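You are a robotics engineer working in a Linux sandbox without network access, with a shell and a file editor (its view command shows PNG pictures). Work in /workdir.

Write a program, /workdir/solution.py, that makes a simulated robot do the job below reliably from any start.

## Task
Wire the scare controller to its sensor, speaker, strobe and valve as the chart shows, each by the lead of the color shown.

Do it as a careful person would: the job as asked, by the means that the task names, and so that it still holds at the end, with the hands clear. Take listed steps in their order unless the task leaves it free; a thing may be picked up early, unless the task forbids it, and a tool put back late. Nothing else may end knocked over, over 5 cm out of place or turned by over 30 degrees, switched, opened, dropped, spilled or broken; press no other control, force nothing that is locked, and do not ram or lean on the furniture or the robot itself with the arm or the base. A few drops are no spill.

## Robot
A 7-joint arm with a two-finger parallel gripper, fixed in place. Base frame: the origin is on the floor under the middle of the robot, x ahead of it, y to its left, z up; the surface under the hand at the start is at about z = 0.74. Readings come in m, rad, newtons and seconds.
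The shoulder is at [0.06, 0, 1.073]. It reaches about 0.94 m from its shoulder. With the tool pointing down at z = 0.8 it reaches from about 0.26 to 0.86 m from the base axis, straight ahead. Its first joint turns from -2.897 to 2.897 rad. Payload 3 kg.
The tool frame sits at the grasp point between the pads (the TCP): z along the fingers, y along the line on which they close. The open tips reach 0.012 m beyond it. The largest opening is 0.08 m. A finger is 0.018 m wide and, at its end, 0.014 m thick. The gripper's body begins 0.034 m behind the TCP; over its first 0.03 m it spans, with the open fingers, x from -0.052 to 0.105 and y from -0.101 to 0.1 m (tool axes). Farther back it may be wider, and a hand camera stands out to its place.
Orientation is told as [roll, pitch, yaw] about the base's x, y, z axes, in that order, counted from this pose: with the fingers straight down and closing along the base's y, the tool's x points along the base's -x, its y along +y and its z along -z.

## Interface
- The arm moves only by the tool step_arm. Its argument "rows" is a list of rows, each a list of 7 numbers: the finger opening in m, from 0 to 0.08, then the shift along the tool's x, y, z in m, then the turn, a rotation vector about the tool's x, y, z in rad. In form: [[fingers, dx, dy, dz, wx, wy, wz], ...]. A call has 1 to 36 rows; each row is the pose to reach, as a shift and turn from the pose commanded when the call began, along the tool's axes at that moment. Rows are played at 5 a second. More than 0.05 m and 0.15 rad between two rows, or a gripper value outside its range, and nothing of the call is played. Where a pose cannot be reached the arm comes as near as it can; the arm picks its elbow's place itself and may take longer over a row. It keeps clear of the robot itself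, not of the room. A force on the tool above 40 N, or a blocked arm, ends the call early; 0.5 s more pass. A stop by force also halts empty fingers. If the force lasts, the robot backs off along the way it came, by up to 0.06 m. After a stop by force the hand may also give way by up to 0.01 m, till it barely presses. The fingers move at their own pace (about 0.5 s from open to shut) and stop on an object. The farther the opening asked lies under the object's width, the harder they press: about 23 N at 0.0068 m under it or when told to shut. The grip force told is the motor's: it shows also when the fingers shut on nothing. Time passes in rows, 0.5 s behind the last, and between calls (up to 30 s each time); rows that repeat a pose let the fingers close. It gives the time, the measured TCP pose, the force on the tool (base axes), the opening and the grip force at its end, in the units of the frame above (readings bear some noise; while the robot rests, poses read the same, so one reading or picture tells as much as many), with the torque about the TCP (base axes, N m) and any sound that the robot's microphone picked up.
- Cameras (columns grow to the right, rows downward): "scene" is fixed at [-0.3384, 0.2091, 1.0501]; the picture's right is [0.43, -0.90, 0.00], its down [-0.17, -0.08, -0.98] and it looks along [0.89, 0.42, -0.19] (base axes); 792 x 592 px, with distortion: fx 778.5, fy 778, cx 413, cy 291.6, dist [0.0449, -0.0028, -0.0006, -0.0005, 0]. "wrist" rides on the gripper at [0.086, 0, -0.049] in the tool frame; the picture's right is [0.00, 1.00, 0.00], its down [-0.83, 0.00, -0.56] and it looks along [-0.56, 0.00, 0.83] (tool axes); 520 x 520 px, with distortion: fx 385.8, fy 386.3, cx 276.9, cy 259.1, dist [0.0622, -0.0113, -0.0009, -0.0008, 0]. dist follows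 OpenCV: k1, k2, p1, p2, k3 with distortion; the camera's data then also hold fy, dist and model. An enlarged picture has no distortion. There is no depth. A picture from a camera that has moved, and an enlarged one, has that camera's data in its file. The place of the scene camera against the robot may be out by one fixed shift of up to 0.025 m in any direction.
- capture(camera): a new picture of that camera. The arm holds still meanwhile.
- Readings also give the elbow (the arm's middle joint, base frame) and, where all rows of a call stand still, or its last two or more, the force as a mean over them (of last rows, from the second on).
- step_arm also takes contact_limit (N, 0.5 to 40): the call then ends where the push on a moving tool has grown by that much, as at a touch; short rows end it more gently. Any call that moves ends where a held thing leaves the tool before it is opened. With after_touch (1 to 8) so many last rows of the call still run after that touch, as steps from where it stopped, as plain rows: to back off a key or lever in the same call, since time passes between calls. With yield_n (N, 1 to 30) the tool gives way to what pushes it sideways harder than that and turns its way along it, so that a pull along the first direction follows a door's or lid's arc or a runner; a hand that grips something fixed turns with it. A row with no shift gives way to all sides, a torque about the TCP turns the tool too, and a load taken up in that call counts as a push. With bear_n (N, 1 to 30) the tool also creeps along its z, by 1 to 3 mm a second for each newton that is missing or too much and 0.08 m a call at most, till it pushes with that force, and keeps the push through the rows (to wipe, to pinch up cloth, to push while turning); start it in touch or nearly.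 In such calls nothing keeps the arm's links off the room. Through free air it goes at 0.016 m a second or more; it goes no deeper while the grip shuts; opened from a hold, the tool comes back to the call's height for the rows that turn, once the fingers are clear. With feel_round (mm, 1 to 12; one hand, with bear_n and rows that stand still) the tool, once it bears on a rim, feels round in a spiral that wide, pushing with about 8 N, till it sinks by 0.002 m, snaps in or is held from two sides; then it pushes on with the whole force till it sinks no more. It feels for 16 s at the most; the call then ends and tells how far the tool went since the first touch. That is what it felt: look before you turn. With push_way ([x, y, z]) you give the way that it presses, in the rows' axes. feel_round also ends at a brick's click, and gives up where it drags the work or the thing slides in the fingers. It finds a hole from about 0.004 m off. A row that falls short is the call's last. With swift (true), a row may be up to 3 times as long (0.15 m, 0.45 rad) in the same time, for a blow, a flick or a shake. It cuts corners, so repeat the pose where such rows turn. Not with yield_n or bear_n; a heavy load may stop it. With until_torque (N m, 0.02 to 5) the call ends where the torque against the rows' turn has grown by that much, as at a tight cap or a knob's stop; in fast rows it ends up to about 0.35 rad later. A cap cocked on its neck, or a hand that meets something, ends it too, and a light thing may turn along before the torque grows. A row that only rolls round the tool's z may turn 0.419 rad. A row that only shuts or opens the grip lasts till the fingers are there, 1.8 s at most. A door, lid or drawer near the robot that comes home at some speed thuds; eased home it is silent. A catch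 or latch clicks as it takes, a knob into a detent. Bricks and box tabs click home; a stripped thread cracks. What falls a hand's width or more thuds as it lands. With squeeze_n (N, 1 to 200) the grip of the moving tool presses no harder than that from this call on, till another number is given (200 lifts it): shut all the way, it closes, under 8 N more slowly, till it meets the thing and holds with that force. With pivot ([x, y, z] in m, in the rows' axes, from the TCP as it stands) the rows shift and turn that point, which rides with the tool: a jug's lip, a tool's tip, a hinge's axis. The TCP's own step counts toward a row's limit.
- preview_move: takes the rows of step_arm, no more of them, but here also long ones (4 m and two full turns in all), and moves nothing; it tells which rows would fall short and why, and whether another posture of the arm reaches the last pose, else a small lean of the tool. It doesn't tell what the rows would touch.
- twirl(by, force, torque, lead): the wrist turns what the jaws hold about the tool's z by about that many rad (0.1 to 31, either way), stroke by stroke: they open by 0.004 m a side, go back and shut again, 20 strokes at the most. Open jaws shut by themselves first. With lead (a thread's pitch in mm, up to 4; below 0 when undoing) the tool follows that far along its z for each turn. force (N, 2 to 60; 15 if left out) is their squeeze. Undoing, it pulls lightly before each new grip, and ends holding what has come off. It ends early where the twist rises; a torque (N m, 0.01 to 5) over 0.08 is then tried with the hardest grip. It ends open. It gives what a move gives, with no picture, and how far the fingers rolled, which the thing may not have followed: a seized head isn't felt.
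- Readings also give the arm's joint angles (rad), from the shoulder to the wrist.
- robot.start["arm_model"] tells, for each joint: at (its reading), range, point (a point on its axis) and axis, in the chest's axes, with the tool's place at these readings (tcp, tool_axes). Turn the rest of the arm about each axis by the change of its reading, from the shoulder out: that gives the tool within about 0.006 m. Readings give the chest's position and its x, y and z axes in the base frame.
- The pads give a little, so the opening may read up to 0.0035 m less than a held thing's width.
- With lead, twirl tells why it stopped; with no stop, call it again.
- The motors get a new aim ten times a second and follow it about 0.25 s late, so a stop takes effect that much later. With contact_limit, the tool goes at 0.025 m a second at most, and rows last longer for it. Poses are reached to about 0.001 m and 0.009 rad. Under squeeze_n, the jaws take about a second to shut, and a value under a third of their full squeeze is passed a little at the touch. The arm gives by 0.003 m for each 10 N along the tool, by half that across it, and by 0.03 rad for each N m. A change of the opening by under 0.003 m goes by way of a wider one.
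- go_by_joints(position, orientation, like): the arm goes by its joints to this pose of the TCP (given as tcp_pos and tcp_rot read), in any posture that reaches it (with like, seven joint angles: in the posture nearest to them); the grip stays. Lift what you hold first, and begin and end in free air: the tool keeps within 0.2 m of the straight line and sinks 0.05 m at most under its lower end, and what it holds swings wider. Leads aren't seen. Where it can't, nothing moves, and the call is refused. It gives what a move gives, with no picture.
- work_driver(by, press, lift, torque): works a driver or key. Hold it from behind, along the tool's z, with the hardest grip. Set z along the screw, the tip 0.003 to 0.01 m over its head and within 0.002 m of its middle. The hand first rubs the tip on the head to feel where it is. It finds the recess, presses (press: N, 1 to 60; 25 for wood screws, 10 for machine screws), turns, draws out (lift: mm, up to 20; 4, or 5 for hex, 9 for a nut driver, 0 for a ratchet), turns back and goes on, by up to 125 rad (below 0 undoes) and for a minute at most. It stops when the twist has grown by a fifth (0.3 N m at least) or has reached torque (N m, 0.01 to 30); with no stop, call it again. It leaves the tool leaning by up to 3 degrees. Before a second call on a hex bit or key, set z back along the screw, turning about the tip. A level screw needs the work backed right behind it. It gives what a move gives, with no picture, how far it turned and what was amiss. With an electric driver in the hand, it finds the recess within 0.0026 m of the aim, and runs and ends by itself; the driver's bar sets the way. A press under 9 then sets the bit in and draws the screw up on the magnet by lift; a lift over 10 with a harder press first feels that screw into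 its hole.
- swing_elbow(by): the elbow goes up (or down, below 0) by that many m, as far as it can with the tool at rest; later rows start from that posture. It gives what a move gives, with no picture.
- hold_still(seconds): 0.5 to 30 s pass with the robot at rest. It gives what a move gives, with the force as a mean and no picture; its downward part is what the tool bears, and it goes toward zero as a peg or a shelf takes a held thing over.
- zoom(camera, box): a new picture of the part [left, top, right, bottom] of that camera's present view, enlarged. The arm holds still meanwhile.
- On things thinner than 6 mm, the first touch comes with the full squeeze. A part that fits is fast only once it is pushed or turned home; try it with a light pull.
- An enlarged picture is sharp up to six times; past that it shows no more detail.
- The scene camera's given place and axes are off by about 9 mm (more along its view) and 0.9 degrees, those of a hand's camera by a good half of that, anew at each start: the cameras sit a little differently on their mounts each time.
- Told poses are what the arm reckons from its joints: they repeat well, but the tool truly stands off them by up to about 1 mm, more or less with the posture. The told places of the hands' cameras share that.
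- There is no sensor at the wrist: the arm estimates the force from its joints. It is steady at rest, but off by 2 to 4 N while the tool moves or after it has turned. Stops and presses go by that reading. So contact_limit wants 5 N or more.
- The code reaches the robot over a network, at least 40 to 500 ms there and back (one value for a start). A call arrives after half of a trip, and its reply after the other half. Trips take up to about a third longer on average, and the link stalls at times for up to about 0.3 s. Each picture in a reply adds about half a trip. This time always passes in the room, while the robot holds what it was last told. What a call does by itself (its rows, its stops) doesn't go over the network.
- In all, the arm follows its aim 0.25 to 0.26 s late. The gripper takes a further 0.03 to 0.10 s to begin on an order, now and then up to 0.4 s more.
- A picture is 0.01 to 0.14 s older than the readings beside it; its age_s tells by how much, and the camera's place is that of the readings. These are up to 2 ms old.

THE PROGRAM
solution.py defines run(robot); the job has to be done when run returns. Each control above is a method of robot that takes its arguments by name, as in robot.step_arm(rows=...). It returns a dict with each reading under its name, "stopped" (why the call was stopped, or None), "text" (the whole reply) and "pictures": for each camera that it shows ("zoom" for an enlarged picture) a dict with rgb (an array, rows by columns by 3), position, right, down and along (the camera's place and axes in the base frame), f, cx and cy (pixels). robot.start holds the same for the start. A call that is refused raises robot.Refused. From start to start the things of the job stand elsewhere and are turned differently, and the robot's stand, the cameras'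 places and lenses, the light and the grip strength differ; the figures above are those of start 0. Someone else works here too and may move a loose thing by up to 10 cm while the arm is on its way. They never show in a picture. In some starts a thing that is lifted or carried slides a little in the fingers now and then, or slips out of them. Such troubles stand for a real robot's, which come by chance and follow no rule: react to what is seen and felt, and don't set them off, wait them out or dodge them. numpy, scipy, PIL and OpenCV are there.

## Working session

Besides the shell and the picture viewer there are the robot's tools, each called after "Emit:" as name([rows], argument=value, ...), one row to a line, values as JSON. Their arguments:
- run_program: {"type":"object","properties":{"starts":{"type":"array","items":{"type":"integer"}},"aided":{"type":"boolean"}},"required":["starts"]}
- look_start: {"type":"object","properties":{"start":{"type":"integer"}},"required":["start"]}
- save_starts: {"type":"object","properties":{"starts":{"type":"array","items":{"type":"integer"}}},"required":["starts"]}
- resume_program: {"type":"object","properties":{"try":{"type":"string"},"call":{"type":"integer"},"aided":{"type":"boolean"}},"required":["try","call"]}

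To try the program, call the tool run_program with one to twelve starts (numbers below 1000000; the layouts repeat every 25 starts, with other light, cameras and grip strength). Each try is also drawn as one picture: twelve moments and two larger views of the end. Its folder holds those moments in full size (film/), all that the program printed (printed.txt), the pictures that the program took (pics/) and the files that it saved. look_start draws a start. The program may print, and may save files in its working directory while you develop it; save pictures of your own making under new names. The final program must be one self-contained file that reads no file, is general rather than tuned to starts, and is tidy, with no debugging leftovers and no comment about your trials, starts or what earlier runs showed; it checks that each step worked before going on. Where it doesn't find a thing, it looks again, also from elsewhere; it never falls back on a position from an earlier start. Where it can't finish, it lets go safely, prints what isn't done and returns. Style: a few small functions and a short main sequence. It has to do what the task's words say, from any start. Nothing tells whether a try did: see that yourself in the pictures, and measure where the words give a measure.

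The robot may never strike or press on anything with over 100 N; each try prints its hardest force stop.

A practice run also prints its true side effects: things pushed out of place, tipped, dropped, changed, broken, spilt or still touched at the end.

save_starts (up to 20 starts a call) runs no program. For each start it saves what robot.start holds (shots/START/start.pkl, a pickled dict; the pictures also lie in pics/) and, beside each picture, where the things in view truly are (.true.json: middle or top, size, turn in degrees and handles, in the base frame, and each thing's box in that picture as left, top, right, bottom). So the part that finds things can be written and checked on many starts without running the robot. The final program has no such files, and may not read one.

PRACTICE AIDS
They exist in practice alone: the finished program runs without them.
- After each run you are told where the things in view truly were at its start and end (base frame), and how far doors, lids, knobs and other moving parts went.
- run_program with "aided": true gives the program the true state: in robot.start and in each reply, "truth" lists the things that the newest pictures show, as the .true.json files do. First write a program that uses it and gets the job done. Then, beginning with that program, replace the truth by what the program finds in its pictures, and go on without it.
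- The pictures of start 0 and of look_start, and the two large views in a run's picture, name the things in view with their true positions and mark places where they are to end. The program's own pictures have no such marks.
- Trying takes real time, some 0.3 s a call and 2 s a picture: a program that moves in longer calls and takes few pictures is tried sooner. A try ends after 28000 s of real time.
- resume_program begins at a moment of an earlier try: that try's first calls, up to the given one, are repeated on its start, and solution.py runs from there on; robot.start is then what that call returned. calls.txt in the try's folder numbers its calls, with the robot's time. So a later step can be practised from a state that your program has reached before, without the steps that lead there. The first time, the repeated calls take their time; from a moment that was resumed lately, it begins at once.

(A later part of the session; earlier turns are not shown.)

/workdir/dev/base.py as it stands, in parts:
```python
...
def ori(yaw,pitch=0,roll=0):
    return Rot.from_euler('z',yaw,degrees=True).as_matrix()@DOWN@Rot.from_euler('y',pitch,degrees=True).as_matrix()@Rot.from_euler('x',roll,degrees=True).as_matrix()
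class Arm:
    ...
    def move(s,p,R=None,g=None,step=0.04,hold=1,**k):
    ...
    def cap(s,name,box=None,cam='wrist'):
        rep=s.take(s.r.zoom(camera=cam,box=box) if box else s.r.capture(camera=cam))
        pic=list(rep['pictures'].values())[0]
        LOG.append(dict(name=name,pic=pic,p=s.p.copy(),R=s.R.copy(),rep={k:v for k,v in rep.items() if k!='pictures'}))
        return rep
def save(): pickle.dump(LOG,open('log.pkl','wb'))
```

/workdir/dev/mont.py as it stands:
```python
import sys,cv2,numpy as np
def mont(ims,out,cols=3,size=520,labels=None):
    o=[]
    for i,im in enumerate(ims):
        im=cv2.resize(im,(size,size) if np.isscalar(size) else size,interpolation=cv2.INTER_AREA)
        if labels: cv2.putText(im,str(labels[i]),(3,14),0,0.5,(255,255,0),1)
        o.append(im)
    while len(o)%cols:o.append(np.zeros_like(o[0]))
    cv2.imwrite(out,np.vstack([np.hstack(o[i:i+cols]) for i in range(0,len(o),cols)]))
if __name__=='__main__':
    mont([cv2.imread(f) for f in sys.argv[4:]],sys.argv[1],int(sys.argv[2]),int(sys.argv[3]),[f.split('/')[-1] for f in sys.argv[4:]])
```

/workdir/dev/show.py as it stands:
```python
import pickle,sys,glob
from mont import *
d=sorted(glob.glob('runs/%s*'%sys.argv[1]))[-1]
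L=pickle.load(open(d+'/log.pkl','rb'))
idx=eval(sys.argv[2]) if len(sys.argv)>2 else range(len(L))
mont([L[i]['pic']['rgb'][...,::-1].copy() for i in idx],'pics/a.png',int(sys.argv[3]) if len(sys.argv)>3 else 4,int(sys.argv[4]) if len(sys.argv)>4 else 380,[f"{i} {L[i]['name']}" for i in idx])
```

```bash
cd /workdir; python3 dev/show.py 005; cut -c1-420 runs/005*/printed.txt | grep -v -e chest -e elbow
```

```text
move err [ 0.3  0.3 -0.5] [-0.0026  0.0038 -0.0017] None [-1.4, -2.0, -1.8] 0.08 3.4 []
move err [-0.2  0.1  0.2] [ 0.0021 -0.0022  0.0002] None [-0.7, -0.4, -2.0] 0.08 5.8 []
move err [ 0.5  0.1 -0.2] [ 0.0021 -0.0022  0.0002] None [-1.0, -1.8, -1.9] 0.08 7.9 []
move err [-0.1  0.2 -0.4] [0.     0.001  0.0036] None [-2.3, -2.2, -2.4] 0.0298 11.4 []
move err [-0.7  0.4 -0.5] [-0.0016 -0.0002 -0.0049] None [-0.5, -1.5, -2.3] 0.0298 13.3 []
move err [1.  0.5 2.4] [-0.0227 -0.005   0.0104] None [-1.3, -5.1, 5.7] 0.0298 15.0 []
move err [ 1.3 -0.5 22.5] [-0.0189 -0.0011  0.0065] stopped in row 1: the force on the tool changed by as much as was asked; the commanded pose now lies on the row's line, as far along as the tool got [-0.9, -3.7, 1.7] 0.0298 15.8 []
[0.2513 0.5445 0.7675]
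move err [-0.6 -0.7 -0.1] [ 0.003  -0.0042 -0.003 ] None [-1.5, -6.5, 3.9] 0.0298 16.7 []
[0.2507 0.5438 0.7694]
move err [ 0.3 -0.1  0.1] [ 0.0003 -0.      0.001 ] None [-2.0, -7.8, 3.8] 0.0 18.4 []
t: 18.4
tcp_pos: [0.251, 0.5437, 0.7695]
tcp_rot: [0.004, -0.31, 3.122]
force: [-2.0, -7.8, 3.8]
mean force: [-1.87, -7.1, 3.62]
wrist_torque: [0.63, -0.24, -0.26]
grip_width: 0.0
finger_force: 17.9
joint angles: [0.442, 0.845, 0.73, 1.979, -0.415, 0.684, -1.749]
joints allow a turn about the tool's z of: [4.538, -2.269]
move err [-0.9  2.3 -0.8] [ 0.0164  0.003  -0.0019] None [-0.6, 0.5, -0.9] 0.0 19.9 []
move err [ 0.2 -0.6  0.5] [-0.0023  0.0038  0.0021] None [-0.7, 0.3, 0.1] 0.0 23.2 []
move err [ 0.5 -0.4 -0.7] [ 0.0031 -0.0002  0.0002] None [-0.5, 1.0, 1.0] 0.0 24.8 []
move err [0.2 1.  0.5] [ 0.0031 -0.0002  0.0002] None [0.0, 0.3, 1.4] 0.0 25.8 []
[0.4769 0.601  0.7855] [{'name': 'blue plug', 'centre': [0.246, 0.545, 0.746], 'size': [0.013, 0.013, 0.046], 'yaw': 16.0, 'tilt': 90, 'foot_top_z': [0.74, 0.753]}, {'name': 'blue plug', 'centre': [0.607, 0.537, 0.746], 'size': [0.013, 0.013, 0.046], 'yaw': 2.0, 'tilt': 90, 'foot_top_z': [0.74, 0.753]}]
move err [-0.4 -0.7 -0.1] [0. 0. 0.] None [0.6, 1.3, 0.3] 0.0 27.4 []
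[0.4765 0.6023 0.7854] [-0.13, 0.13, -0.08] None ['mean force', "joints allow a turn about the tool's z of"]
move err [ 0.2  0.4 -0.6] [0. 0. 0.] None [-0.3, 0.0, 0.4] 0.0 28.8 []
[0.4767 0.6047 0.7848] [0.05, 0.02, -0.15] None ['mean force', "joints allow a turn about the tool's z of"]
move err [ 0.2 -0.2  0.4] [0. 0. 0.] None [-0.5, 0.6, 1.0] 0.0 30.2 []
[0.4769 0.6065 0.7852] [-0.21, -0.11, -0.25] None ['mean force', "joints allow a turn about the tool's z of"]
move err [-0.2 -0.7  0. ] [0. 0. 0.] None [-0.2, 0.3, 0.9] 0.0 31.6 []
[0.4767 0.6078 0.7852] [-0.14, -0.1, -0.2] None ['mean force', "joints allow a turn about the tool's z of"]
move err [0.2 0.8 0. ] [0. 0. 0.] None [0.1, 0.4, 0.6] 0.0 33.0 []
[0.4769 0.6106 0.7852] [-0.05, -0.04, -0.24] None ['mean force', "joints allow a turn about the tool's z of"]
move err [-0.3 -0.6  0.4] [0. 0. 0.] None [0.0, 1.5, -0.1] 0.0 34.3 []
[0.4766 0.612  0.7856] [-0.16, -0.05, -0.14] None ['mean force', "joints allow a turn about the tool's z of"]
move err [-0.2  0.2 -0.1] [0. 0. 0.] None [1.0, 0.9, -0.2] 0.0 35.7 []
[0.4764 0.6142 0.7855] [-0.09, 0.09, -0.12] None ['mean force', "joints allow a turn about the tool's z of"]
move err [ 0.2  0.3 -0.2] [0. 0. 0.] None [-0.1, 0.6, -0.2] 0.0 37.1 []
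[0.4766 0.6165 0.7853] [-0.01, -0.1, -0.17] None ['mean force', "joints allow a turn about the tool's z of"]
move err [0.1 0.2 0.1] [0. 0. 0.] None [0.1, 0.8, 0.2] 0.0 38.5 []
[0.4767 0.6187 0.7854] [0.0, -0.04, -0.21] None ['mean force', "joints allow a turn about the tool's z of"]
move err [0.2 0.  0.2] [0. 0. 0.] None [-0.8, 0.4, 0.7] 0.0 39.9 []
[0.4769 0.6207 0.7856] [-0.02, -0.09, -0.23] None ['mean force', "joints allow a turn about the tool's z of"]
move err [-1.  -0.3  0. ] [0. 0. 0.] None [-1.0, -0.4, 0.8] 0.0 41.2 []
[0.4759 0.6224 0.7856] [0.09, -0.01, -0.19] None ['mean force', "joints allow a turn about the tool's z of"]
move err [ 1.   0.1 -0.7] [0. 0. 0.] None [-0.3, -0.6, 0.8] 0.0 42.6 []
[0.4769 0.6245 0.7849] [0.08, 0.02, -0.07] None ['mean force', "joints allow a turn about the tool's z of"]
move err [-0.3 -0.7  0.4] [0. 0. 0.] None [-0.7, 0.7, 0.1] 0.0 44.0 []
[0.4766 0.6258 0.7853] [0.01, -0.07, -0.13] None ['mean force', "joints allow a turn about the tool's z of"]
move err [ 0.1 -0.4 -0.2] [0. 0. 0.] None [-0.7, -2.5, 0.8] 0.0 45.4 []
[0.4767 0.6274 0.7851] [0.06, -0.05, -0.15] None ['mean force', "joints allow a turn about the tool's z of"]
t: 45.4
tcp_pos: [0.4767, 0.6274, 0.7851]
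tcp_rot: [0.003, -0.314, 1.571]
force: [-0.7, -2.5, 0.8]
mean force: [-0.68, -2.29, 0.9]
wrist_torque: [0.06, -0.05, -0.15]
grip_width: 0.0
finger_force: 18.3
joint angles: [0.691, 0.96, 0.326, 1.501, -0.131, 0.471, -0.611]
joints allow a turn about the tool's z of: [3.142, -3.491]
[0.4767 0.6274 0.7851] [{'name': 'blue plug', 'centre': [0.246, 0.545, 0.746], 'size': [0.013, 0.013, 0.046], 'yaw': 16.0, 'tilt': 90, 'foot_top_z': [0.74, 0.753]}, {'name': 'blue plug', 'centre': [0.607, 0.537, 0.746], 'size': [0.013, 0.013, 0.046], 'yaw': 2.0, 'tilt': 90, 'foot_top_z': [0.74, 0.753]}]
move err [-3.7 -0.1  0.5] [ 0.0049 -0.005   0.0028] stopped in row 1: the force on the tool passed its limit at 40 N (the readings are from after the stop); the commanded pose is now the measured one [1.9, -4.8, 1.3] 0.0264 46.5 []
move err [-1.2  0.9 -1.6] [-0.0023  0.002  -0.0009] None [0.2, 0.9, 0.6] 0.03 47.8 []
move err [0.  0.2 0.6] [0.0024 0.0036 0.0028] None [-1.5, 0.0, 0.7] 0.0796 50.3 []
```

View /workdir/pics/a.png

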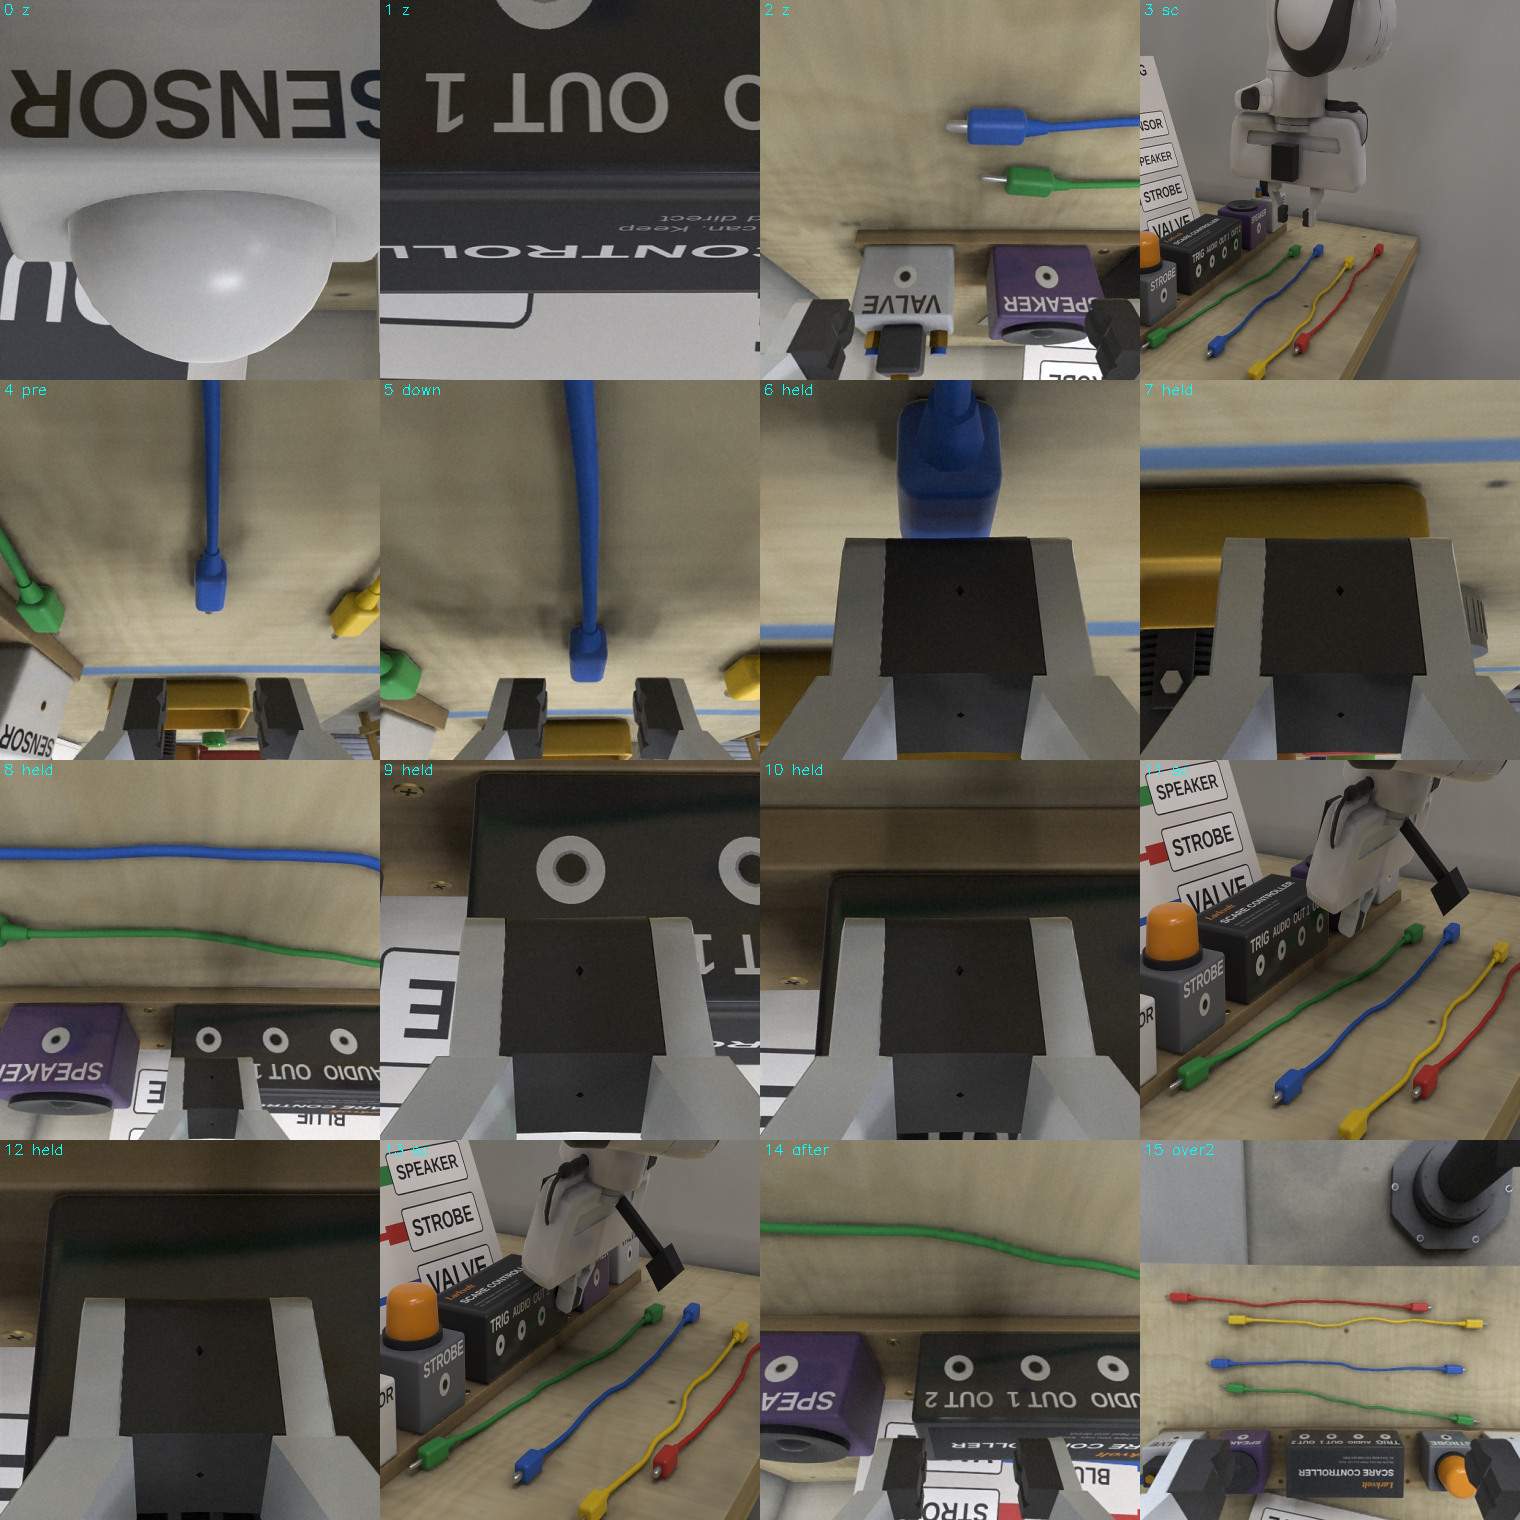

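```bash
cd /workdir; sed -i "s/print('move err'.*/print('mv',s.p,np.round((s.p-p)*1000,1),(rep['stopped'] or '')[:70],rep.get('mean force',rep['force']),rep['grip_width'],rep.get('sound',''))/" dev/base.py; cat dev/base.py > solution.py; cat >> solution.py <<'E'
def tr(r,n): print([(t['centre'],t['tilt']) for t in r['truth'] if t['name']==n+' plug'])
def run(robot):
    a=Arm(robot)
    P=-10
    a.move([0.224,0.60,0.85],ori(90,P),g=0)
    a.move([0.226,0.622,0.78],ori(90,P),step=0.01)
    a.move([0.226,0.622,0.76],ori(90,P),step=0.002,contact_limit=5)
    a.move(a.p+[0,-0.05,0],ori(90,P),step=0.005)
    a.move(a.p+[0,0,0.06],ori(90,P),g=0.03); tr(a.cap('dragged'),'green')
    a.move([0.22,0.473,0.85],ori(180,P),g=0.03)
    a.move([0.22,0.473,0.80],ori(180,P),g=0.03); a.cap('pre')
    a.move([0.22,0.473,0.762],ori(180,P),step=0.01)
    a.move([0.22,0.473,0.745],ori(180,P),step=0.001,contact_limit=6)
    a.move(a.p+[0,0,0.001],ori(180,P)); a.cap('down')
    a.move(a.p,g=0.0,hold=3); a.cap('held',[190,330,380,520])
    a.move(a.p+[0,0,0.06],step=0.02); a.cap('held',[190,330,380,520])
    X=0.3562
    a.move([X,0.57,0.82],ori(90,P),step=0.02); a.cap('held')
    a.move([X,0.595,0.784],ori(90,P),step=0.02); a.move([X,0.595,0.784],ori(90,P),step=0.02); a.cap('held',[190,330,380,520]); r=a.cap('sc',[200,250,500,550],cam='scene')
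    tr(r,'yellow')
    for i in range(14):
        r=a.move([X,0.606+0.002*i,0.784],ori(90,P),step=0.002,hold=2); print([l for l in r['text'].split('\n') if l.split(':')[0] not in robot.start and 'joints' not in l and 'mean' not in l])
        if r['force'][1]<-15: break
    a.cap('held',[190,330,380,520]); r=a.cap('sc',[250,320,400,470],cam='scene')
    tr(r,'yellow')
    a.move(a.p+[0,-0.002,0],hold=2)
    a.move(a.p,g=0.025,hold=2)
    a.move(a.p+[0,-0.01,0.05],step=0.02); tr(a.cap('after'),'yellow')
    a.move([0.42,0.50,1.1],ori(90,30),g=0.08); a.cap('over2')
    a.move([0.2665,0.57,0.82],ori(90,0),g=0.013)
    a.move([0.2665,0.58,0.782],ori(90,0))
    a.move([0.2665,0.63,0.782],ori(90,0),step=0.002,contact_limit=5); print(a.rep['wrist_torque']); a.cap('sc',[150,250,400,500],cam='scene')
    a.move([0.2665,0.57,0.82],ori(90,0),g=0.013)
    save()
E
```

```text
(no output)
```

Emit:
run_program(starts=[0], aided=true)

```text
start 0: the program ran to its end; ended at 65 s after 48 calls; force stops 0; side effects: none; picture: runs/006_start0/film.png
truly, at the start (base frame, m): yellow lead middle [0.399, 0.471, 0.743]; yellow plug middle [0.216, 0.473, 0.746], turned -24.0 degrees; yellow plug middle [0.582, 0.469, 0.746], turned 6.0 degrees; green lead middle [0.406, 0.6, 0.743]; green plug middle [0.224, 0.625, 0.746], turned 1.0 degrees; green plug middle [0.587, 0.575, 0.746], turned 10.0 degrees; red lead middle [0.483, 0.442, 0.743]; red plug middle [0.302, 0.448, 0.746], turned -5.0 degrees; red plug middle [0.663, 0.436, 0.746], turned -21.0 degrees; blue lead middle [0.426, 0.541, 0.743]; blue plug middle [0.246, 0.545, 0.746], turned 16.0 degrees; blue plug middle [0.607, 0.537, 0.746], turned 2.0 degrees
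truly, at the end (base frame, m): yellow lead middle [0.443, 0.499, 0.752]; yellow plug middle [0.355, 0.629, 0.776], turned 179.0 degrees; yellow plug middle [0.607, 0.472, 0.746], turned -67.0 degrees; green lead middle [0.405, 0.6, 0.743]; green plug middle [0.224, 0.625, 0.746], turned -19.0 degrees; green plug middle [0.587, 0.575, 0.746], turned 30.0 degrees; red lead middle [0.483, 0.442, 0.743]; red plug middle [0.302, 0.448, 0.746], turned -5.0 degrees; red plug middle [0.663, 0.436, 0.746], turned -21.0 degrees; blue lead middle [0.426, 0.541, 0.743]; blue plug middle [0.246, 0.545, 0.746], turned 16.0 degrees; blue plug middle [0.607, 0.537, 0.746], turned 2.0 degrees; scrap tray middle [0.045, 0.57, 0.752], turned 0.0 degrees; wiring chart middle [0.369, 0.885, 0.873], turned -13.0 degrees
 0.85  ] [0.7 0.2 0. ]  [0.0, -1.4, -0.3] 0.03 
mv [0.2199 0.4734 0.8001] [-0.1  0.4  0.1]  [-0.8, -1.8, -0.1] 0.03 
mv [0.2203 0.4731 0.7615] [ 0.3  0.1 -0.5]  [-0.1, -0.2, -0.5] 0.03 
mv [0.2205 0.4728 0.7534] [ 0.5 -0.2  8.4] stopped in row 12: the force on the tool changed by as much as was ask [-0.4, -1.5, 0.4] 0.03 
mv [0.2204 0.4729 0.7545] [-0.1  0.1  0.1]  [-1.0, -1.5, -0.3] 0.03 
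mv [0.2204 0.4729 0.7545] [0. 0. 0.]  [-1.15, -1.45, 0.0] 0.0123 
mv [0.2202 0.4726 0.8142] [-0.2 -0.3 -0.3]  [-0.6, -1.6, 0.3] 0.0123 
mv [0.3561 0.5704 0.8203] [-0.1  0.4  0.3]  [-0.2, -0.7, 0.1] 0.0123 
mv [0.3565 0.5946 0.7837] [ 0.3 -0.4 -0.3]  [0.0, -0.6, 0.8] 0.0123 
mv [0.3565 0.5946 0.7838] [ 0.3 -0.4 -0.2]  [0.2, -0.8, 0.4] 0.0123 
[([0.356, 0.599, 0.776], 91), ([0.607, 0.473, 0.746], 90)]
mv [0.3557 0.6067 0.784 ] [-0.5  0.7  0. ]  [-0.4, -0.39, -0.14] 0.0123 
[]
mv [0.3561 0.6078 0.784 ] [-0.1 -0.2  0. ]  [0.6, -0.52, 0.12] 0.0123 
[]
mv [0.3568 0.6103 0.7839] [ 0.6  0.3 -0.1]  [-0.55, -0.7, -0.13] 0.0123 
[]
mv [0.3565 0.6117 0.784 ] [ 0.3 -0.3  0. ]  [-0.08, -0.3, 0.09] 0.0123 
[]
mv [0.3557 0.6138 0.7831] [-0.5 -0.2 -0.9]  [-0.54, -1.43, -1.18] 0.0123 
[]
mv [0.3559 0.6149 0.7829] [-0.3 -1.1 -1.1]  [-2.04, -4.26, -2.65] 0.0123 
[]
mv [0.3556 0.6182 0.7831] [-0.6  0.2 -0.9]  [-0.64, -3.99, -5.13] 0.0123 
[]
mv [0.3558 0.6187 0.783 ] [-0.4 -1.3 -1. ]  [-1.98, -6.33, -6.37] 0.0123 
[]
mv [0.3557 0.6203 0.7834] [-0.5 -1.7 -0.6]  [-2.87, -10.25, -6.38] 0.0123 
[]
mv [0.3557 0.6244 0.7839] [-0.5  0.4 -0.1]  [-4.23, -10.83, -6.38] 0.0123 
['heard: snap']
mv [0.3557 0.6255 0.7838] [-0.5 -0.5 -0.2]  [-4.92, -13.94, -5.53] 0.0123 
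[]
mv [0.3557 0.6255 0.7839] [-0.5 -2.5 -0.1]  [-7.86, -22.47, -2.74] 0.0123 
[]
[([0.355, 0.629, 0.776], 89), ([0.607, 0.472, 0.746], 90)]
mv [0.3557 0.6255 0.7838] [ 0.   2.  -0.1]  [-6.54, -16.21, -5.19] 0.0123 
mv [0.3556 0.6255 0.7838] [-0.1  0.   0. ]  [0.6, -1.08, 0.37] 0.0255 
mv [0.3587 0.6193 0.8391] [3.1 3.8 5.3]  [0.7, -0.5, 0.4] 0.0255 
[([0.355, 0.629, 0.776], 90), ([0.607, 0.472, 0.746], 90)]
mv [0.4206 0.4996 1.0995] [ 0.6 -0.4 -0.5]  [-0.9, -0.7, 1.1] 0.08 
mv [0.2659 0.5693 0.8203] [-0.6 -0.7  0.3]  [-0.3, -0.8, 0.3] 0.0127 
mv [0.2667 0.5798 0.7817] [ 0.2 -0.2 -0.3]  [0.3, 0.4, 1.9] 0.0127 
mv [0.2675 0.6007 0.7822] [  1.  -29.3   0.2] stopped in row 13: the force on the tool changed by as much as was ask [-0.1, -1.3, -2.0] 0.0127 
[0.05, -0.07, 0.06]
mv [0.266  0.5703 0.8194] [-0.5  0.3 -0.6]  [0.6, -1.5, -2.1] 0.0127
```

```bash
cd /workdir; python3 dev/show.py 006; head -24 runs/006*/printed.txt
```

```text
mv [0.2235 0.5999 0.8496] [-0.5 -0.1 -0.4]  [-1.6, -1.8, -2.0] 0.0 
mv [0.2264 0.6222 0.7804] [0.4 0.2 0.4]  [-1.1, -0.9, -1.9] 0.0 
mv [0.2267 0.6221 0.7659] [0.7 0.1 5.9] stopped in row 10: the force on the tool changed by as much as was ask [0.7, -1.6, 1.2] 0.0 
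mv [0.2258 0.5725 0.7664] [-0.9  0.4  0.5]  [-0.7, 0.5, 0.8] 0.0 
mv [0.2255 0.5717 0.8258] [-0.3 -0.8 -0.6]  [-0.6, -0.2, 0.4] 0.03 
[([0.224, 0.625, 0.746], 90), ([0.587, 0.575, 0.746], 90)]
mv [0.2207 0.4732 0.85  ] [0.7 0.2 0. ]  [0.0, -1.4, -0.3] 0.03 
mv [0.2199 0.4734 0.8001] [-0.1  0.4  0.1]  [-0.8, -1.8, -0.1] 0.03 
mv [0.2203 0.4731 0.7615] [ 0.3  0.1 -0.5]  [-0.1, -0.2, -0.5] 0.03 
mv [0.2205 0.4728 0.7534] [ 0.5 -0.2  8.4] stopped in row 12: the force on the tool changed by as much as was ask [-0.4, -1.5, 0.4] 0.03 
mv [0.2204 0.4729 0.7545] [-0.1  0.1  0.1]  [-1.0, -1.5, -0.3] 0.03 
mv [0.2204 0.4729 0.7545] [0. 0. 0.]  [-1.15, -1.45, 0.0] 0.0123 
mv [0.2202 0.4726 0.8142] [-0.2 -0.3 -0.3]  [-0.6, -1.6, 0.3] 0.0123 
mv [0.3561 0.5704 0.8203] [-0.1  0.4  0.3]  [-0.2, -0.7, 0.1] 0.0123 
mv [0.3565 0.5946 0.7837] [ 0.3 -0.4 -0.3]  [0.0, -0.6, 0.8] 0.0123 
mv [0.3565 0.5946 0.7838] [ 0.3 -0.4 -0.2]  [0.2, -0.8, 0.4] 0.0123 
[([0.356, 0.599, 0.776], 91), ([0.607, 0.473, 0.746], 90)]
mv [0.3557 0.6067 0.784 ] [-0.5  0.7  0. ]  [-0.4, -0.39, -0.14] 0.0123 
[]
mv [0.3561 0.6078 0.784 ] [-0.1 -0.2  0. ]  [0.6, -0.52, 0.12] 0.0123 
[]
mv [0.3568 0.6103 0.7839] [ 0.6  0.3 -0.1]  [-0.55, -0.7, -0.13] 0.0123 
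[]
mv [0.3565 0.6117 0.784 ] [ 0.3 -0.3  0. ]  [-0.08, -0.3, 0.09] 0.0123 
```

View /workdir/pics/a.png

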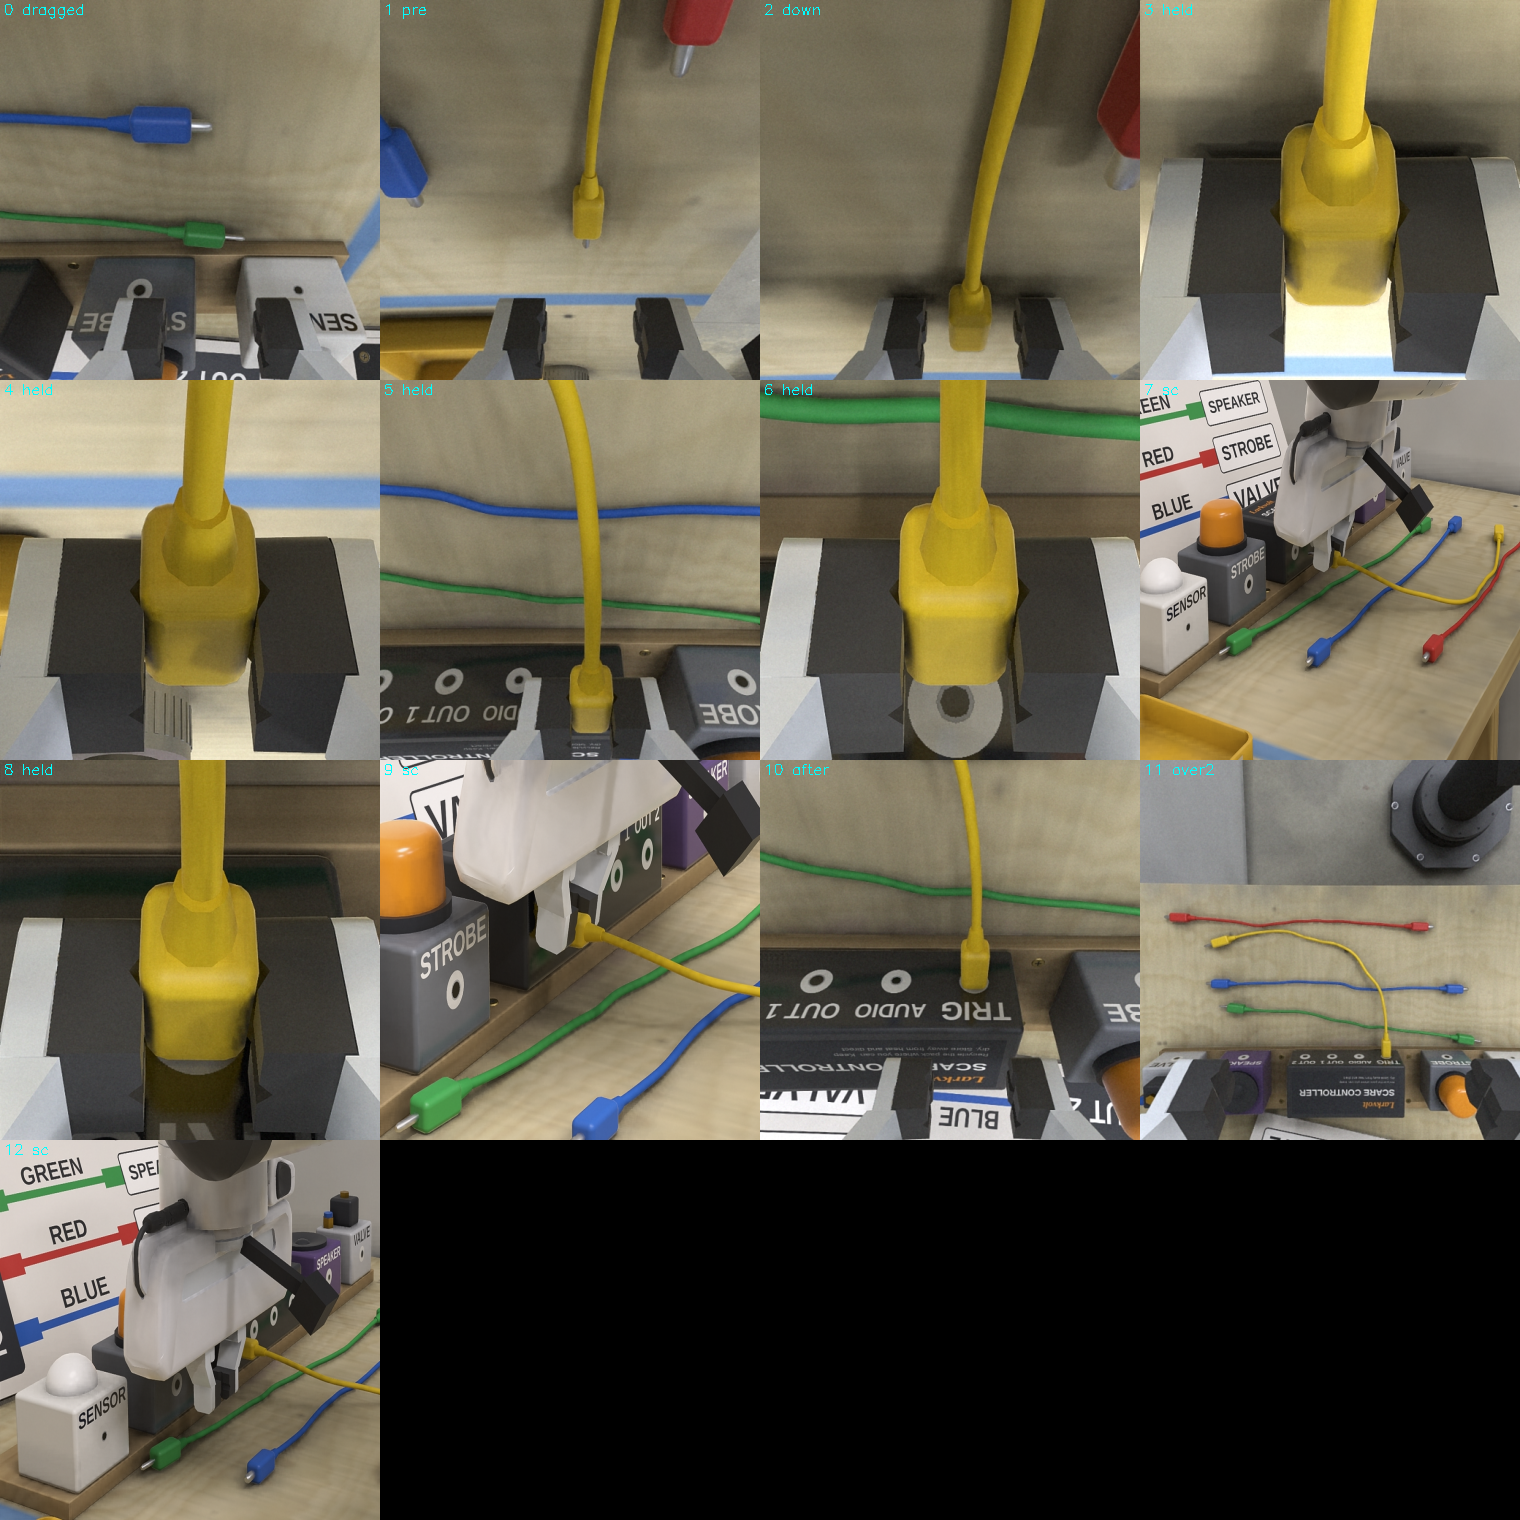

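```bash
cd /workdir; python3 - <<'E'
s=open('dev/base.py').read()
s=s.replace("LOG=[]","LOG=[]\nimport builtins\ndef print(*a):\n    with open('out.txt','a') as f: builtins.print(*a,file=f)")
open('dev/base.py','w').write(s)
E
cat dev/base.py > solution.py; cat >> solution.py <<'E'
def tr(r,n): print([(t['centre'],t['tilt']) for t in r['truth'] if t['name']==n+' plug'])
def run(robot):
    a=Arm(robot)
    for P in (0,-10,-18):
        print('hull',P)
        a.move([0.2665,0.57,0.82],ori(90,P),g=0.013)
        a.move([0.2665,0.58,0.783],ori(90,P))
        a.move([0.2665,0.635,0.783],ori(90,P),step=0.002,contact_limit=9); a.move(a.p+[0,0.001,0],hold=2); print(a.rep['wrist_torque'])
        a.move(a.p+[0,-0.02,0])
    P=-10
    a.move([0.224,0.60,0.82],ori(90,P),g=0)
    a.move([0.226,0.622,0.775],ori(90,P),step=0.01)
    a.move([0.226,0.622,0.76],ori(90,P),step=0.002,contact_limit=6)
    a.move(a.p+[0,0,-0.0015],hold=2)
    a.move(a.p+[0,-0.04,0],step=0.005)
    a.move(a.p+[0,0,0.06],ori(90,P),g=0.03); tr(a.cap('dragged'),'green')
    a.move([0.22,0.473,0.85],ori(180,P),g=0.03)
    a.move([0.22,0.473,0.762],ori(180,P),step=0.01)
    a.move([0.22,0.473,0.745],ori(180,P),step=0.001,contact_limit=6)
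    a.move(a.p+[0,0,0.001],ori(180,P))
    a.move(a.p,g=0.0,hold=3)
    a.move(a.p+[0,0,0.06],step=0.02)
    X=0.356;Z=0.7835
    a.move([X,0.57,0.82],ori(90,P),step=0.02)
    for dx,dz in ((0,0),(1,0),(-2,0),(2,0),(0,-1),(0,-2),(0,2),(3,0)):
        print('TRY',dx,dz)
        for k in range(2): a.move([X+dx/1e3,0.605,Z+dz/1e3],ori(90,P),step=0.02)
        r=a.move(a.p+[0,0.024,0],step=0.001,contact_limit=15); print({k:v for k,v in r.items() if k not in robot.start})
        for k in range(4): r=a.move(a.p+[0,-0.0007,0],hold=2)
        r=a.move([a.p[0],0.60,a.p[2]],step=0.002); print({k:v for k,v in r.items() if k not in robot.start})
        tr(a.cap('held',[190,330,380,520]),'yellow')
    a.move([0.3,0.53,0.80],ori(150,P),step=0.02)
    a.move([0.3,0.53,0.757],ori(150,P),step=0.02)
    a.move(a.p,g=0.025,hold=2)
    a.move(a.p+[0,-0.01,0.05],step=0.02)
    a.move([0.42,0.50,1.1],ori(90,30),g=0.08); a.cap('over2')
    save()
E
```

```text
(no output)
```

Emit:
run_program(starts=[0], aided=true)

```text
start 0: the program ran to its end; ended at 179 s after 107 calls; force stops 0; side effects: none; picture: runs/007_start0/film.png
truly, at the start (base frame, m): yellow lead middle [0.399, 0.471, 0.743]; yellow plug middle [0.216, 0.473, 0.746], turned -24.0 degrees; yellow plug middle [0.582, 0.469, 0.746], turned 6.0 degrees; green lead middle [0.406, 0.6, 0.743]; green plug middle [0.224, 0.625, 0.746], turned 1.0 degrees; green plug middle [0.587, 0.575, 0.746], turned 10.0 degrees; red lead middle [0.483, 0.442, 0.743]; red plug middle [0.302, 0.448, 0.746], turned -5.0 degrees; red plug middle [0.663, 0.436, 0.746], turned -21.0 degrees; blue lead middle [0.426, 0.541, 0.743]; blue plug middle [0.246, 0.545, 0.746], turned 16.0 degrees; blue plug middle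 [0.607, 0.537, 0.746], turned 2.0 degrees
truly, at the end (base frame, m): yellow lead middle [0.451, 0.458, 0.743]; yellow plug middle [0.295, 0.531, 0.748], turned 173.0 degrees; yellow plug middle [0.624, 0.475, 0.746], turned 33.0 degrees; green lead middle [0.406, 0.599, 0.743]; green plug middle [0.224, 0.622, 0.746], turned -12.0 degrees; green plug middle [0.587, 0.575, 0.746], turned 8.0 degrees; red lead middle [0.483, 0.437, 0.743]; red plug middle [0.303, 0.447, 0.746], turned 20.0 degrees; red plug middle [0.663, 0.436, 0.746], turned -11.0 degrees; blue lead middle [0.426, 0.541, 0.743]; blue plug middle [0.246, 0.545, 0.746], turned -174.0 degrees; blue plug middle [0.607, 0.537, 0.746], turned -177.0 degrees
```

```bash
cd /workdir; python3 dev/show.py 007 'range(10)' 5 280; sed 's/the force on the tool changed by as much as was as//' runs/007*/out.txt | sed "s/\"joints allow.*\]//"
```

```text
hull 0
mv [0.2666 0.5698 0.8201] [ 0.1 -0.2  0.1]  [-1.3, -2.3, -2.4] 0.0135 
mv [0.2669 0.58   0.7829] [ 0.4  0.  -0.1]  [-1.1, -1.6, -0.8] 0.0135 
mv [0.2665 0.601  0.7836] [  0.  -34.    0.6] stopped in row 13: k [-1.3, -4.1, -0.4] 0.0135 
mv [0.2665 0.6011 0.7834] [ 0.  -0.9 -0.2]  [-0.21, -6.13, 1.25] 0.0135 
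[0.55, 0.01, 0.01]
mv [0.2664 0.5818 0.7828] [-0.1  0.7 -0.6]  [0.0, -0.5, -0.7] 0.0135 
hull -10
mv [0.2663 0.5701 0.82  ] [-0.2  0.1  0. ]  [0.4, 0.7, -1.1] 0.0135 
mv [0.2663 0.5806 0.7837] [-0.2  0.6  0.7]  [-0.3, 0.0, -0.7] 0.0135 
mv [0.2663 0.6252 0.7839] [-0.2 -9.8  0.9] stopped in row 24: k [0.2, -0.1, 2.4] 0.0135 
mv [0.2664 0.6249 0.7836] [ 0.1 -1.3 -0.3]  [0.54, -2.18, 2.26] 0.0135 
[0.26, 0.04, 0.11]
mv [0.2665 0.6049 0.7824] [ 0.1  0.  -1.2]  [-0.4, -1.0, -0.4] 0.0135 
hull -18
mv [0.2665 0.57   0.8206] [0.  0.  0.6]  [0.2, 0.6, -0.4] 0.0135 
mv [0.2662 0.5807 0.7834] [-0.3  0.7  0.4]  [1.3, -0.4, -0.2] 0.0135 
mv [0.2667 0.6275 0.7831] [ 0.2 -7.5  0.1] stopped in row 28: k [-0.7, -2.0, 1.0] 0.0135 
mv [0.2666 0.6275 0.7829] [-0.1 -1.  -0.2]  [-1.59, -5.02, 0.86] 0.0137 
[0.02, 0.0, -0.01]
mv [0.2663 0.6088 0.7827] [-0.3  1.3 -0.2]  [-1.5, 0.5, 0.6] 0.0135 
mv [0.2246 0.6003 0.8194] [ 0.6  0.3 -0.6]  [-0.7, 0.2, -0.5] 0.0 
mv [0.2258 0.6219 0.7754] [-0.2 -0.1  0.4]  [-0.3, 0.5, 0.4] 0.0 
mv [0.2263 0.6226 0.7659] [0.3 0.6 5.9] stopped in row 8: ke [-0.9, -1.0, 0.3] 0.0 
mv [0.2265 0.6222 0.7658] [ 0.2 -0.4  1.4]  [-0.36, 0.27, 3.1] 0.0 
mv [0.226  0.5817 0.7643] [-0.5 -0.5 -1.5]  [-0.8, 0.9, -1.8] 0.0 
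mv [0.2259 0.5818 0.8241] [-0.1  0.1 -0.2]  [-0.9, 0.4, -1.5] 0.03 
[([0.224, 0.622, 0.746], 90), ([0.587, 0.575, 0.746], 90)]
mv [0.2204 0.4728 0.8509] [ 0.4 -0.2  0.9]  [-1.4, -0.2, -1.2] 0.03 
mv [0.2192 0.4729 0.7616] [-0.8 -0.1 -0.4]  [-1.6, -1.8, -1.0] 0.03 
mv [0.2196 0.4733 0.7534] [-0.4  0.3  8.4] stopped in row 12: k [1.8, 0.4, 1.3] 0.0298 
mv [0.2195 0.4731 0.7546] [-0.1 -0.2  0.2]  [0.5, 0.3, -0.3] 0.03 
mv [0.2195 0.4731 0.7546] [0. 0. 0.]  [0.23, 0.44, -0.67] 0.0123 
mv [0.2198 0.4725 0.8142] [ 0.3 -0.6 -0.4]  [1.3, 0.7, -0.9] 0.0123 
mv [0.3563 0.5702 0.82  ] [0.3 0.2 0. ]  [1.2, 1.4, -0.1] 0.0123 
TRY 0 0
mv [0.3561 0.6045 0.7837] [ 0.1 -0.5  0.2]  [1.3, 0.7, 0.5] 0.0123 
mv [0.3559 0.6054 0.7838] [-0.1  0.4  0.3]  [0.9, 1.0, -0.4] 0.0123 
mv [0.3556 0.6259 0.7837] [-0.3 -3.5 -0.1]  [-3.6, -10.6, 2.8] 0.0123 
{, 'heard': 'snap'}
mv [0.3556 0.6259 0.7836] [ 0.   0.7 -0.1]  [-3.5, -10.58, 2.84] 0.0123 
mv [0.3556 0.6259 0.7836] [0.  0.7 0. ]  [-1.84, -7.31, 1.56] 0.0123 
mv [0.3556 0.6259 0.7836] [0.  0.7 0. ]  [-2.24, -5.09, 1.12] 0.0123 
mv [0.3556 0.6259 0.7836] [0.  0.7 0. ]  [-2.45, -2.61, 0.6] 0.0123 
mv [0.3559 0.6006 0.7833] [ 0.3  0.6 -0.3]  [0.1, 0.8, 0.3] 0.0123 
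{, 'heard': 'pop'}
[([0.355, 0.604, 0.776], 90), ([0.606, 0.473, 0.746], 90)]
TRY 1 0
mv [0.3567 0.605  0.7831] [-0.3  0.  -0.4]  [-0.1, -0.2, -0.9] 0.0123 
mv [0.3578 0.6052 0.7841] [0.8 0.2 0.6]  [-0.5, 0.5, 0.3] 0.0123 
mv [0.3558 0.6258 0.7833] [-2.  -3.4 -0.8]  [-4.4, -9.9, 2.0] 0.0123 
{, 'heard': 'snap'}
mv [0.3558 0.6258 0.7833] [0.  0.7 0. ]  [-4.44, -9.79, 1.98] 0.0123 
mv [0.3557 0.6258 0.7833] [-0.1  0.7  0. ]  [-3.97, -6.43, 1.01] 0.0123 
mv [0.3558 0.6258 0.7833] [0.1 0.7 0. ]  [-4.5, -4.22, 0.29] 0.0123 
mv [0.3558 0.6258 0.7833] [0.  0.7 0. ]  [-4.42, -4.34, 0.31] 0.0123 
mv [0.3572 0.6003 0.7838] [1.4 0.3 0.5]  [0.3, 0.3, 0.2] 0.0123 
{, 'heard': 'pop'}
[([0.357, 0.604, 0.776], 91), ([0.606, 0.473, 0.746], 90)]
TRY -2 0
mv [0.3537 0.6051 0.7837] [-0.3  0.1  0.2]  [1.2, 0.2, -0.1] 0.0123 
mv [0.3539 0.605  0.7835] [-0.1  0.   0. ]  [0.0, -0.4, 0.7] 0.0123 
mv [0.3555 0.6258 0.7835] [ 1.6 -3.2  0. ]  [1.6, -8.3, 0.9] 0.0123 
{, 'heard': 'snap'}
mv [0.3554 0.6258 0.7835] [-0.1  0.7  0. ]  [1.67, -7.55, 0.56] 0.0123 
mv [0.3555 0.6258 0.7835] [0.1 0.7 0. ]  [1.24, -4.92, -0.2] 0.0123 
mv [0.3555 0.6258 0.7835] [0.  0.7 0. ]  [1.34, -4.95, -0.18] 0.0123 
mv [0.3554 0.6258 0.7834] [-0.1  0.7 -0.1]  [3.39, -0.86, -1.35] 0.0123 
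mv [0.3541 0.6001 0.7836] [-1.3  0.1  0.2]  [0.6, 1.1, -1.3] 0.0123 
{, 'heard': 'pop'}
[([0.353, 0.603, 0.776], 90), ([0.606, 0.473, 0.746], 90)]
TRY 2 0
mv [0.3583 0.6049 0.7834] [ 0.3 -0.1 -0.1]  [0.5, 0.3, -0.9] 0.0123 
mv [0.3581 0.6052 0.7835] [0.1 0.2 0. ]  [-0.3, -0.1, -0.9] 0.0123 
mv [0.3582 0.612  0.7828] [  0.1 -17.2  -0.7] stopped in row 14: k [1.2, -2.0, 1.4] 0.0123 
{, 'stopped in row 14': "ked; the commanded pose now lies on the row's line, as far along as the tool got"}
mv [0.358  0.612  0.7839] [-0.2  0.7  1.1]  [1.09, -0.95, 0.65] 0.0123 
mv [0.3581 0.612  0.7839] [0.1 0.7 0. ]  [1.17, -0.82, 0.79] 0.0123 
mv [0.3585 0.6112 0.7839] [ 0.4 -0.1  0. ]  [1.04, 0.81, 0.68] 0.0123 
mv [0.3591 0.6103 0.7838] [ 0.6 -0.2 -0.1]  [1.3, 0.82, -0.25] 0.0123 
mv [0.3584 0.6    0.7833] [-0.7  0.  -0.5]  [0.8, 1.5, 0.3] 0.0123 
{}
[([0.358, 0.603, 0.776], 90), ([0.606, 0.473, 0.746], 90)]
TRY 0 -1
mv [0.3561 0.6049 0.7831] [ 0.1 -0.1  0.6]  [1.1, 0.6, 0.0] 0.0123 
mv [0.3561 0.6048 0.782 ] [ 0.1 -0.2 -0.5]  [0.8, -0.7, 0.7] 0.0123 
mv [0.3556 0.6133 0.7828] [ -0.5 -15.5   0.8] stopped in row 16: k [0.2, 0.4, 0.7] 0.0123 
{, 'stopped in row 16': "ked; the commanded pose now lies on the row's line, as far along as the tool got"}
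mv [0.3558 0.6134 0.7828] [0.2 0.8 0. ]  [-1.45, -1.05, 0.21] 0.0123 
mv [0.3564 0.6125 0.7826] [ 0.6 -0.2 -0.2]  [-0.45, 0.82, -1.59] 0.0123 
mv [0.3567 0.6118 0.7827] [0.3 0.  0.1]  [-0.71, 1.82, -1.97] 0.0123 
mv [0.3566 0.6117 0.7826] [-0.1  0.6 -0.1]  [-1.07, 1.74, -2.13] 0.0123 
mv [0.3564 0.6    0.7822] [-0.2  0.  -0.4]  [-1.0, 2.3, -0.6] 0.0123 
{}
[([0.356, 0.603, 0.775], 90), ([0.606, 0.473, 0.746], 90)]
TRY 0 -2
mv [0.3564 0.6047 0.7812] [ 0.4 -0.3 -0.3]  [0.2, 1.4, -0.8] 0.0123 
mv [0.3565 0.6047 0.7813] [ 0.5 -0.3 -0.2]  [0.1, 1.9, -0.6] 0.0123 
mv [0.3557 0.613  0.7822] [ -0.8 -15.7   0.9] stopped in row 14: k [-1.0, -0.8, 1.0] 0.0123 
{, 'stopped in row 14': "ked; the commanded pose now lies on the row's line, as far along as the tool got"}
mv [0.3557 0.6129 0.7819] [ 0.   0.6 -0.3]  [-0.45, -1.73, 2.09] 0.0123 
mv [0.3555 0.6121 0.7815] [-0.2 -0.1 -0.4]  [-0.28, -0.15, -0.95] 0.0123 
mv [0.356  0.6113 0.7816] [ 0.5 -0.1  0.1]  [-0.57, -0.52, -0.96] 0.0123 
mv [0.356  0.6113 0.7816] [0.  0.7 0. ]  [0.23, -0.58, -1.11] 0.0123 
mv [0.3561 0.5993 0.7812] [ 0.1 -0.7 -0.4]  [-1.0, -0.6, -0.3] 0.0123 
{}
[([0.356, 0.603, 0.774], 90), ([0.606, 0.473, 0.746], 90)]
TRY 0 2
mv [0.3556 0.6046 0.786 ] [-0.4 -0.4  0.5]  [0.7, -0.2, -0.6] 0.0123 
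mv [0.356  0.6057 0.7849] [ 0.   0.7 -0.6]  [0.1, 0.2, -0.2] 0.0123 
mv [0.3557 0.6259 0.7834] [-0.3 -3.8 -1.5]  [-0.9, -10.6, -1.0] 0.0123 
{, 'heard': 'snap'}
mv [0.3557 0.6259 0.7834] [0.  0.7 0. ]  [-0.9, -10.51, -1.01] 0.0123 
mv [0.3557 0.6259 0.7834] [0.  0.7 0. ]  [-1.16, -8.52, -1.57] 0.0123 
mv [0.3556 0.6259 0.7834] [-0.1  0.7  0. ]  [-0.02, -4.76, -2.84] 0.0123 
mv [0.3556 0.6259 0.7834] [0.  0.7 0. ]  [0.01, -4.92, -2.92] 0.0123 
mv [0.3562 0.6011 0.7852] [0.6 1.1 1.8]  [0.3, -1.1, -0.6] 0.0123 
{, 'heard': 'pop'}
[([0.355, 0.604, 0.778], 91), ([0.606, 0.473, 0.746], 90)]
TRY 3 0
mv [0.3585 0.6043 0.7831] [-0.5 -0.7 -0.4]  [-0.6, -0.6, -0.4] 0.0123 
mv [0.3593 0.6049 0.7836] [ 0.3 -0.1  0.1]  [-0.3, -1.2, -0.8] 0.0123 
mv [0.3594 0.612  0.7836] [  0.1 -16.9   0. ] stopped in row 13: k [-0.7, -2.1, 0.7] 0.0123 
{, 'stopped in row 13': "ked; the commanded pose now lies on the row's line, as far along as the tool got"}
mv [0.3594 0.612  0.7836] [0.  0.7 0. ]  [0.26, -0.1, 0.07] 0.0123 
mv [0.3597 0.6112 0.7835] [ 0.3 -0.1 -0.1]  [-0.66, 1.25, 1.21] 0.0123 
mv [0.3593 0.6108 0.7832] [-0.4  0.3 -0.3]  [-0.88, 1.27, 1.12] 0.0123 
mv [0.3598 0.6098 0.7833] [ 0.5 -0.3  0.1]  [-0.59, 0.95, 0.38] 0.0123 
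mv [0.3594 0.6001 0.7832] [-0.4  0.1 -0.1]  [-0.3, 1.0, 0.6] 0.0123 
{}
[([0.359, 0.603, 0.776], 90), ([0.606, 0.473, 0.746], 90)]
mv [0.2997 0.5293 0.7994] [-0.3 -0.7 -0.6]  [-0.8, 0.6, -0.7] 0.0123 
mv [0.3005 0.5306 0.7575] [0.5 0.6 0.5]  [-1.6, -0.7, 0.1] 0.0123 
mv [0.3005 0.5306 0.7575] [0. 0. 0.]  [-1.62, -0.38, -0.01] 0.0253 
mv [0.3004 0.5205 0.8075] [-0.1 -0.1  0. ]  [-0.8, -0.3, -0.2] 0.0253 
mv [0.4204 0.5004 1.0998] [ 0.4  0.4 -0.2]  [-1.0, 0.3, 0.7] 0.08 
```

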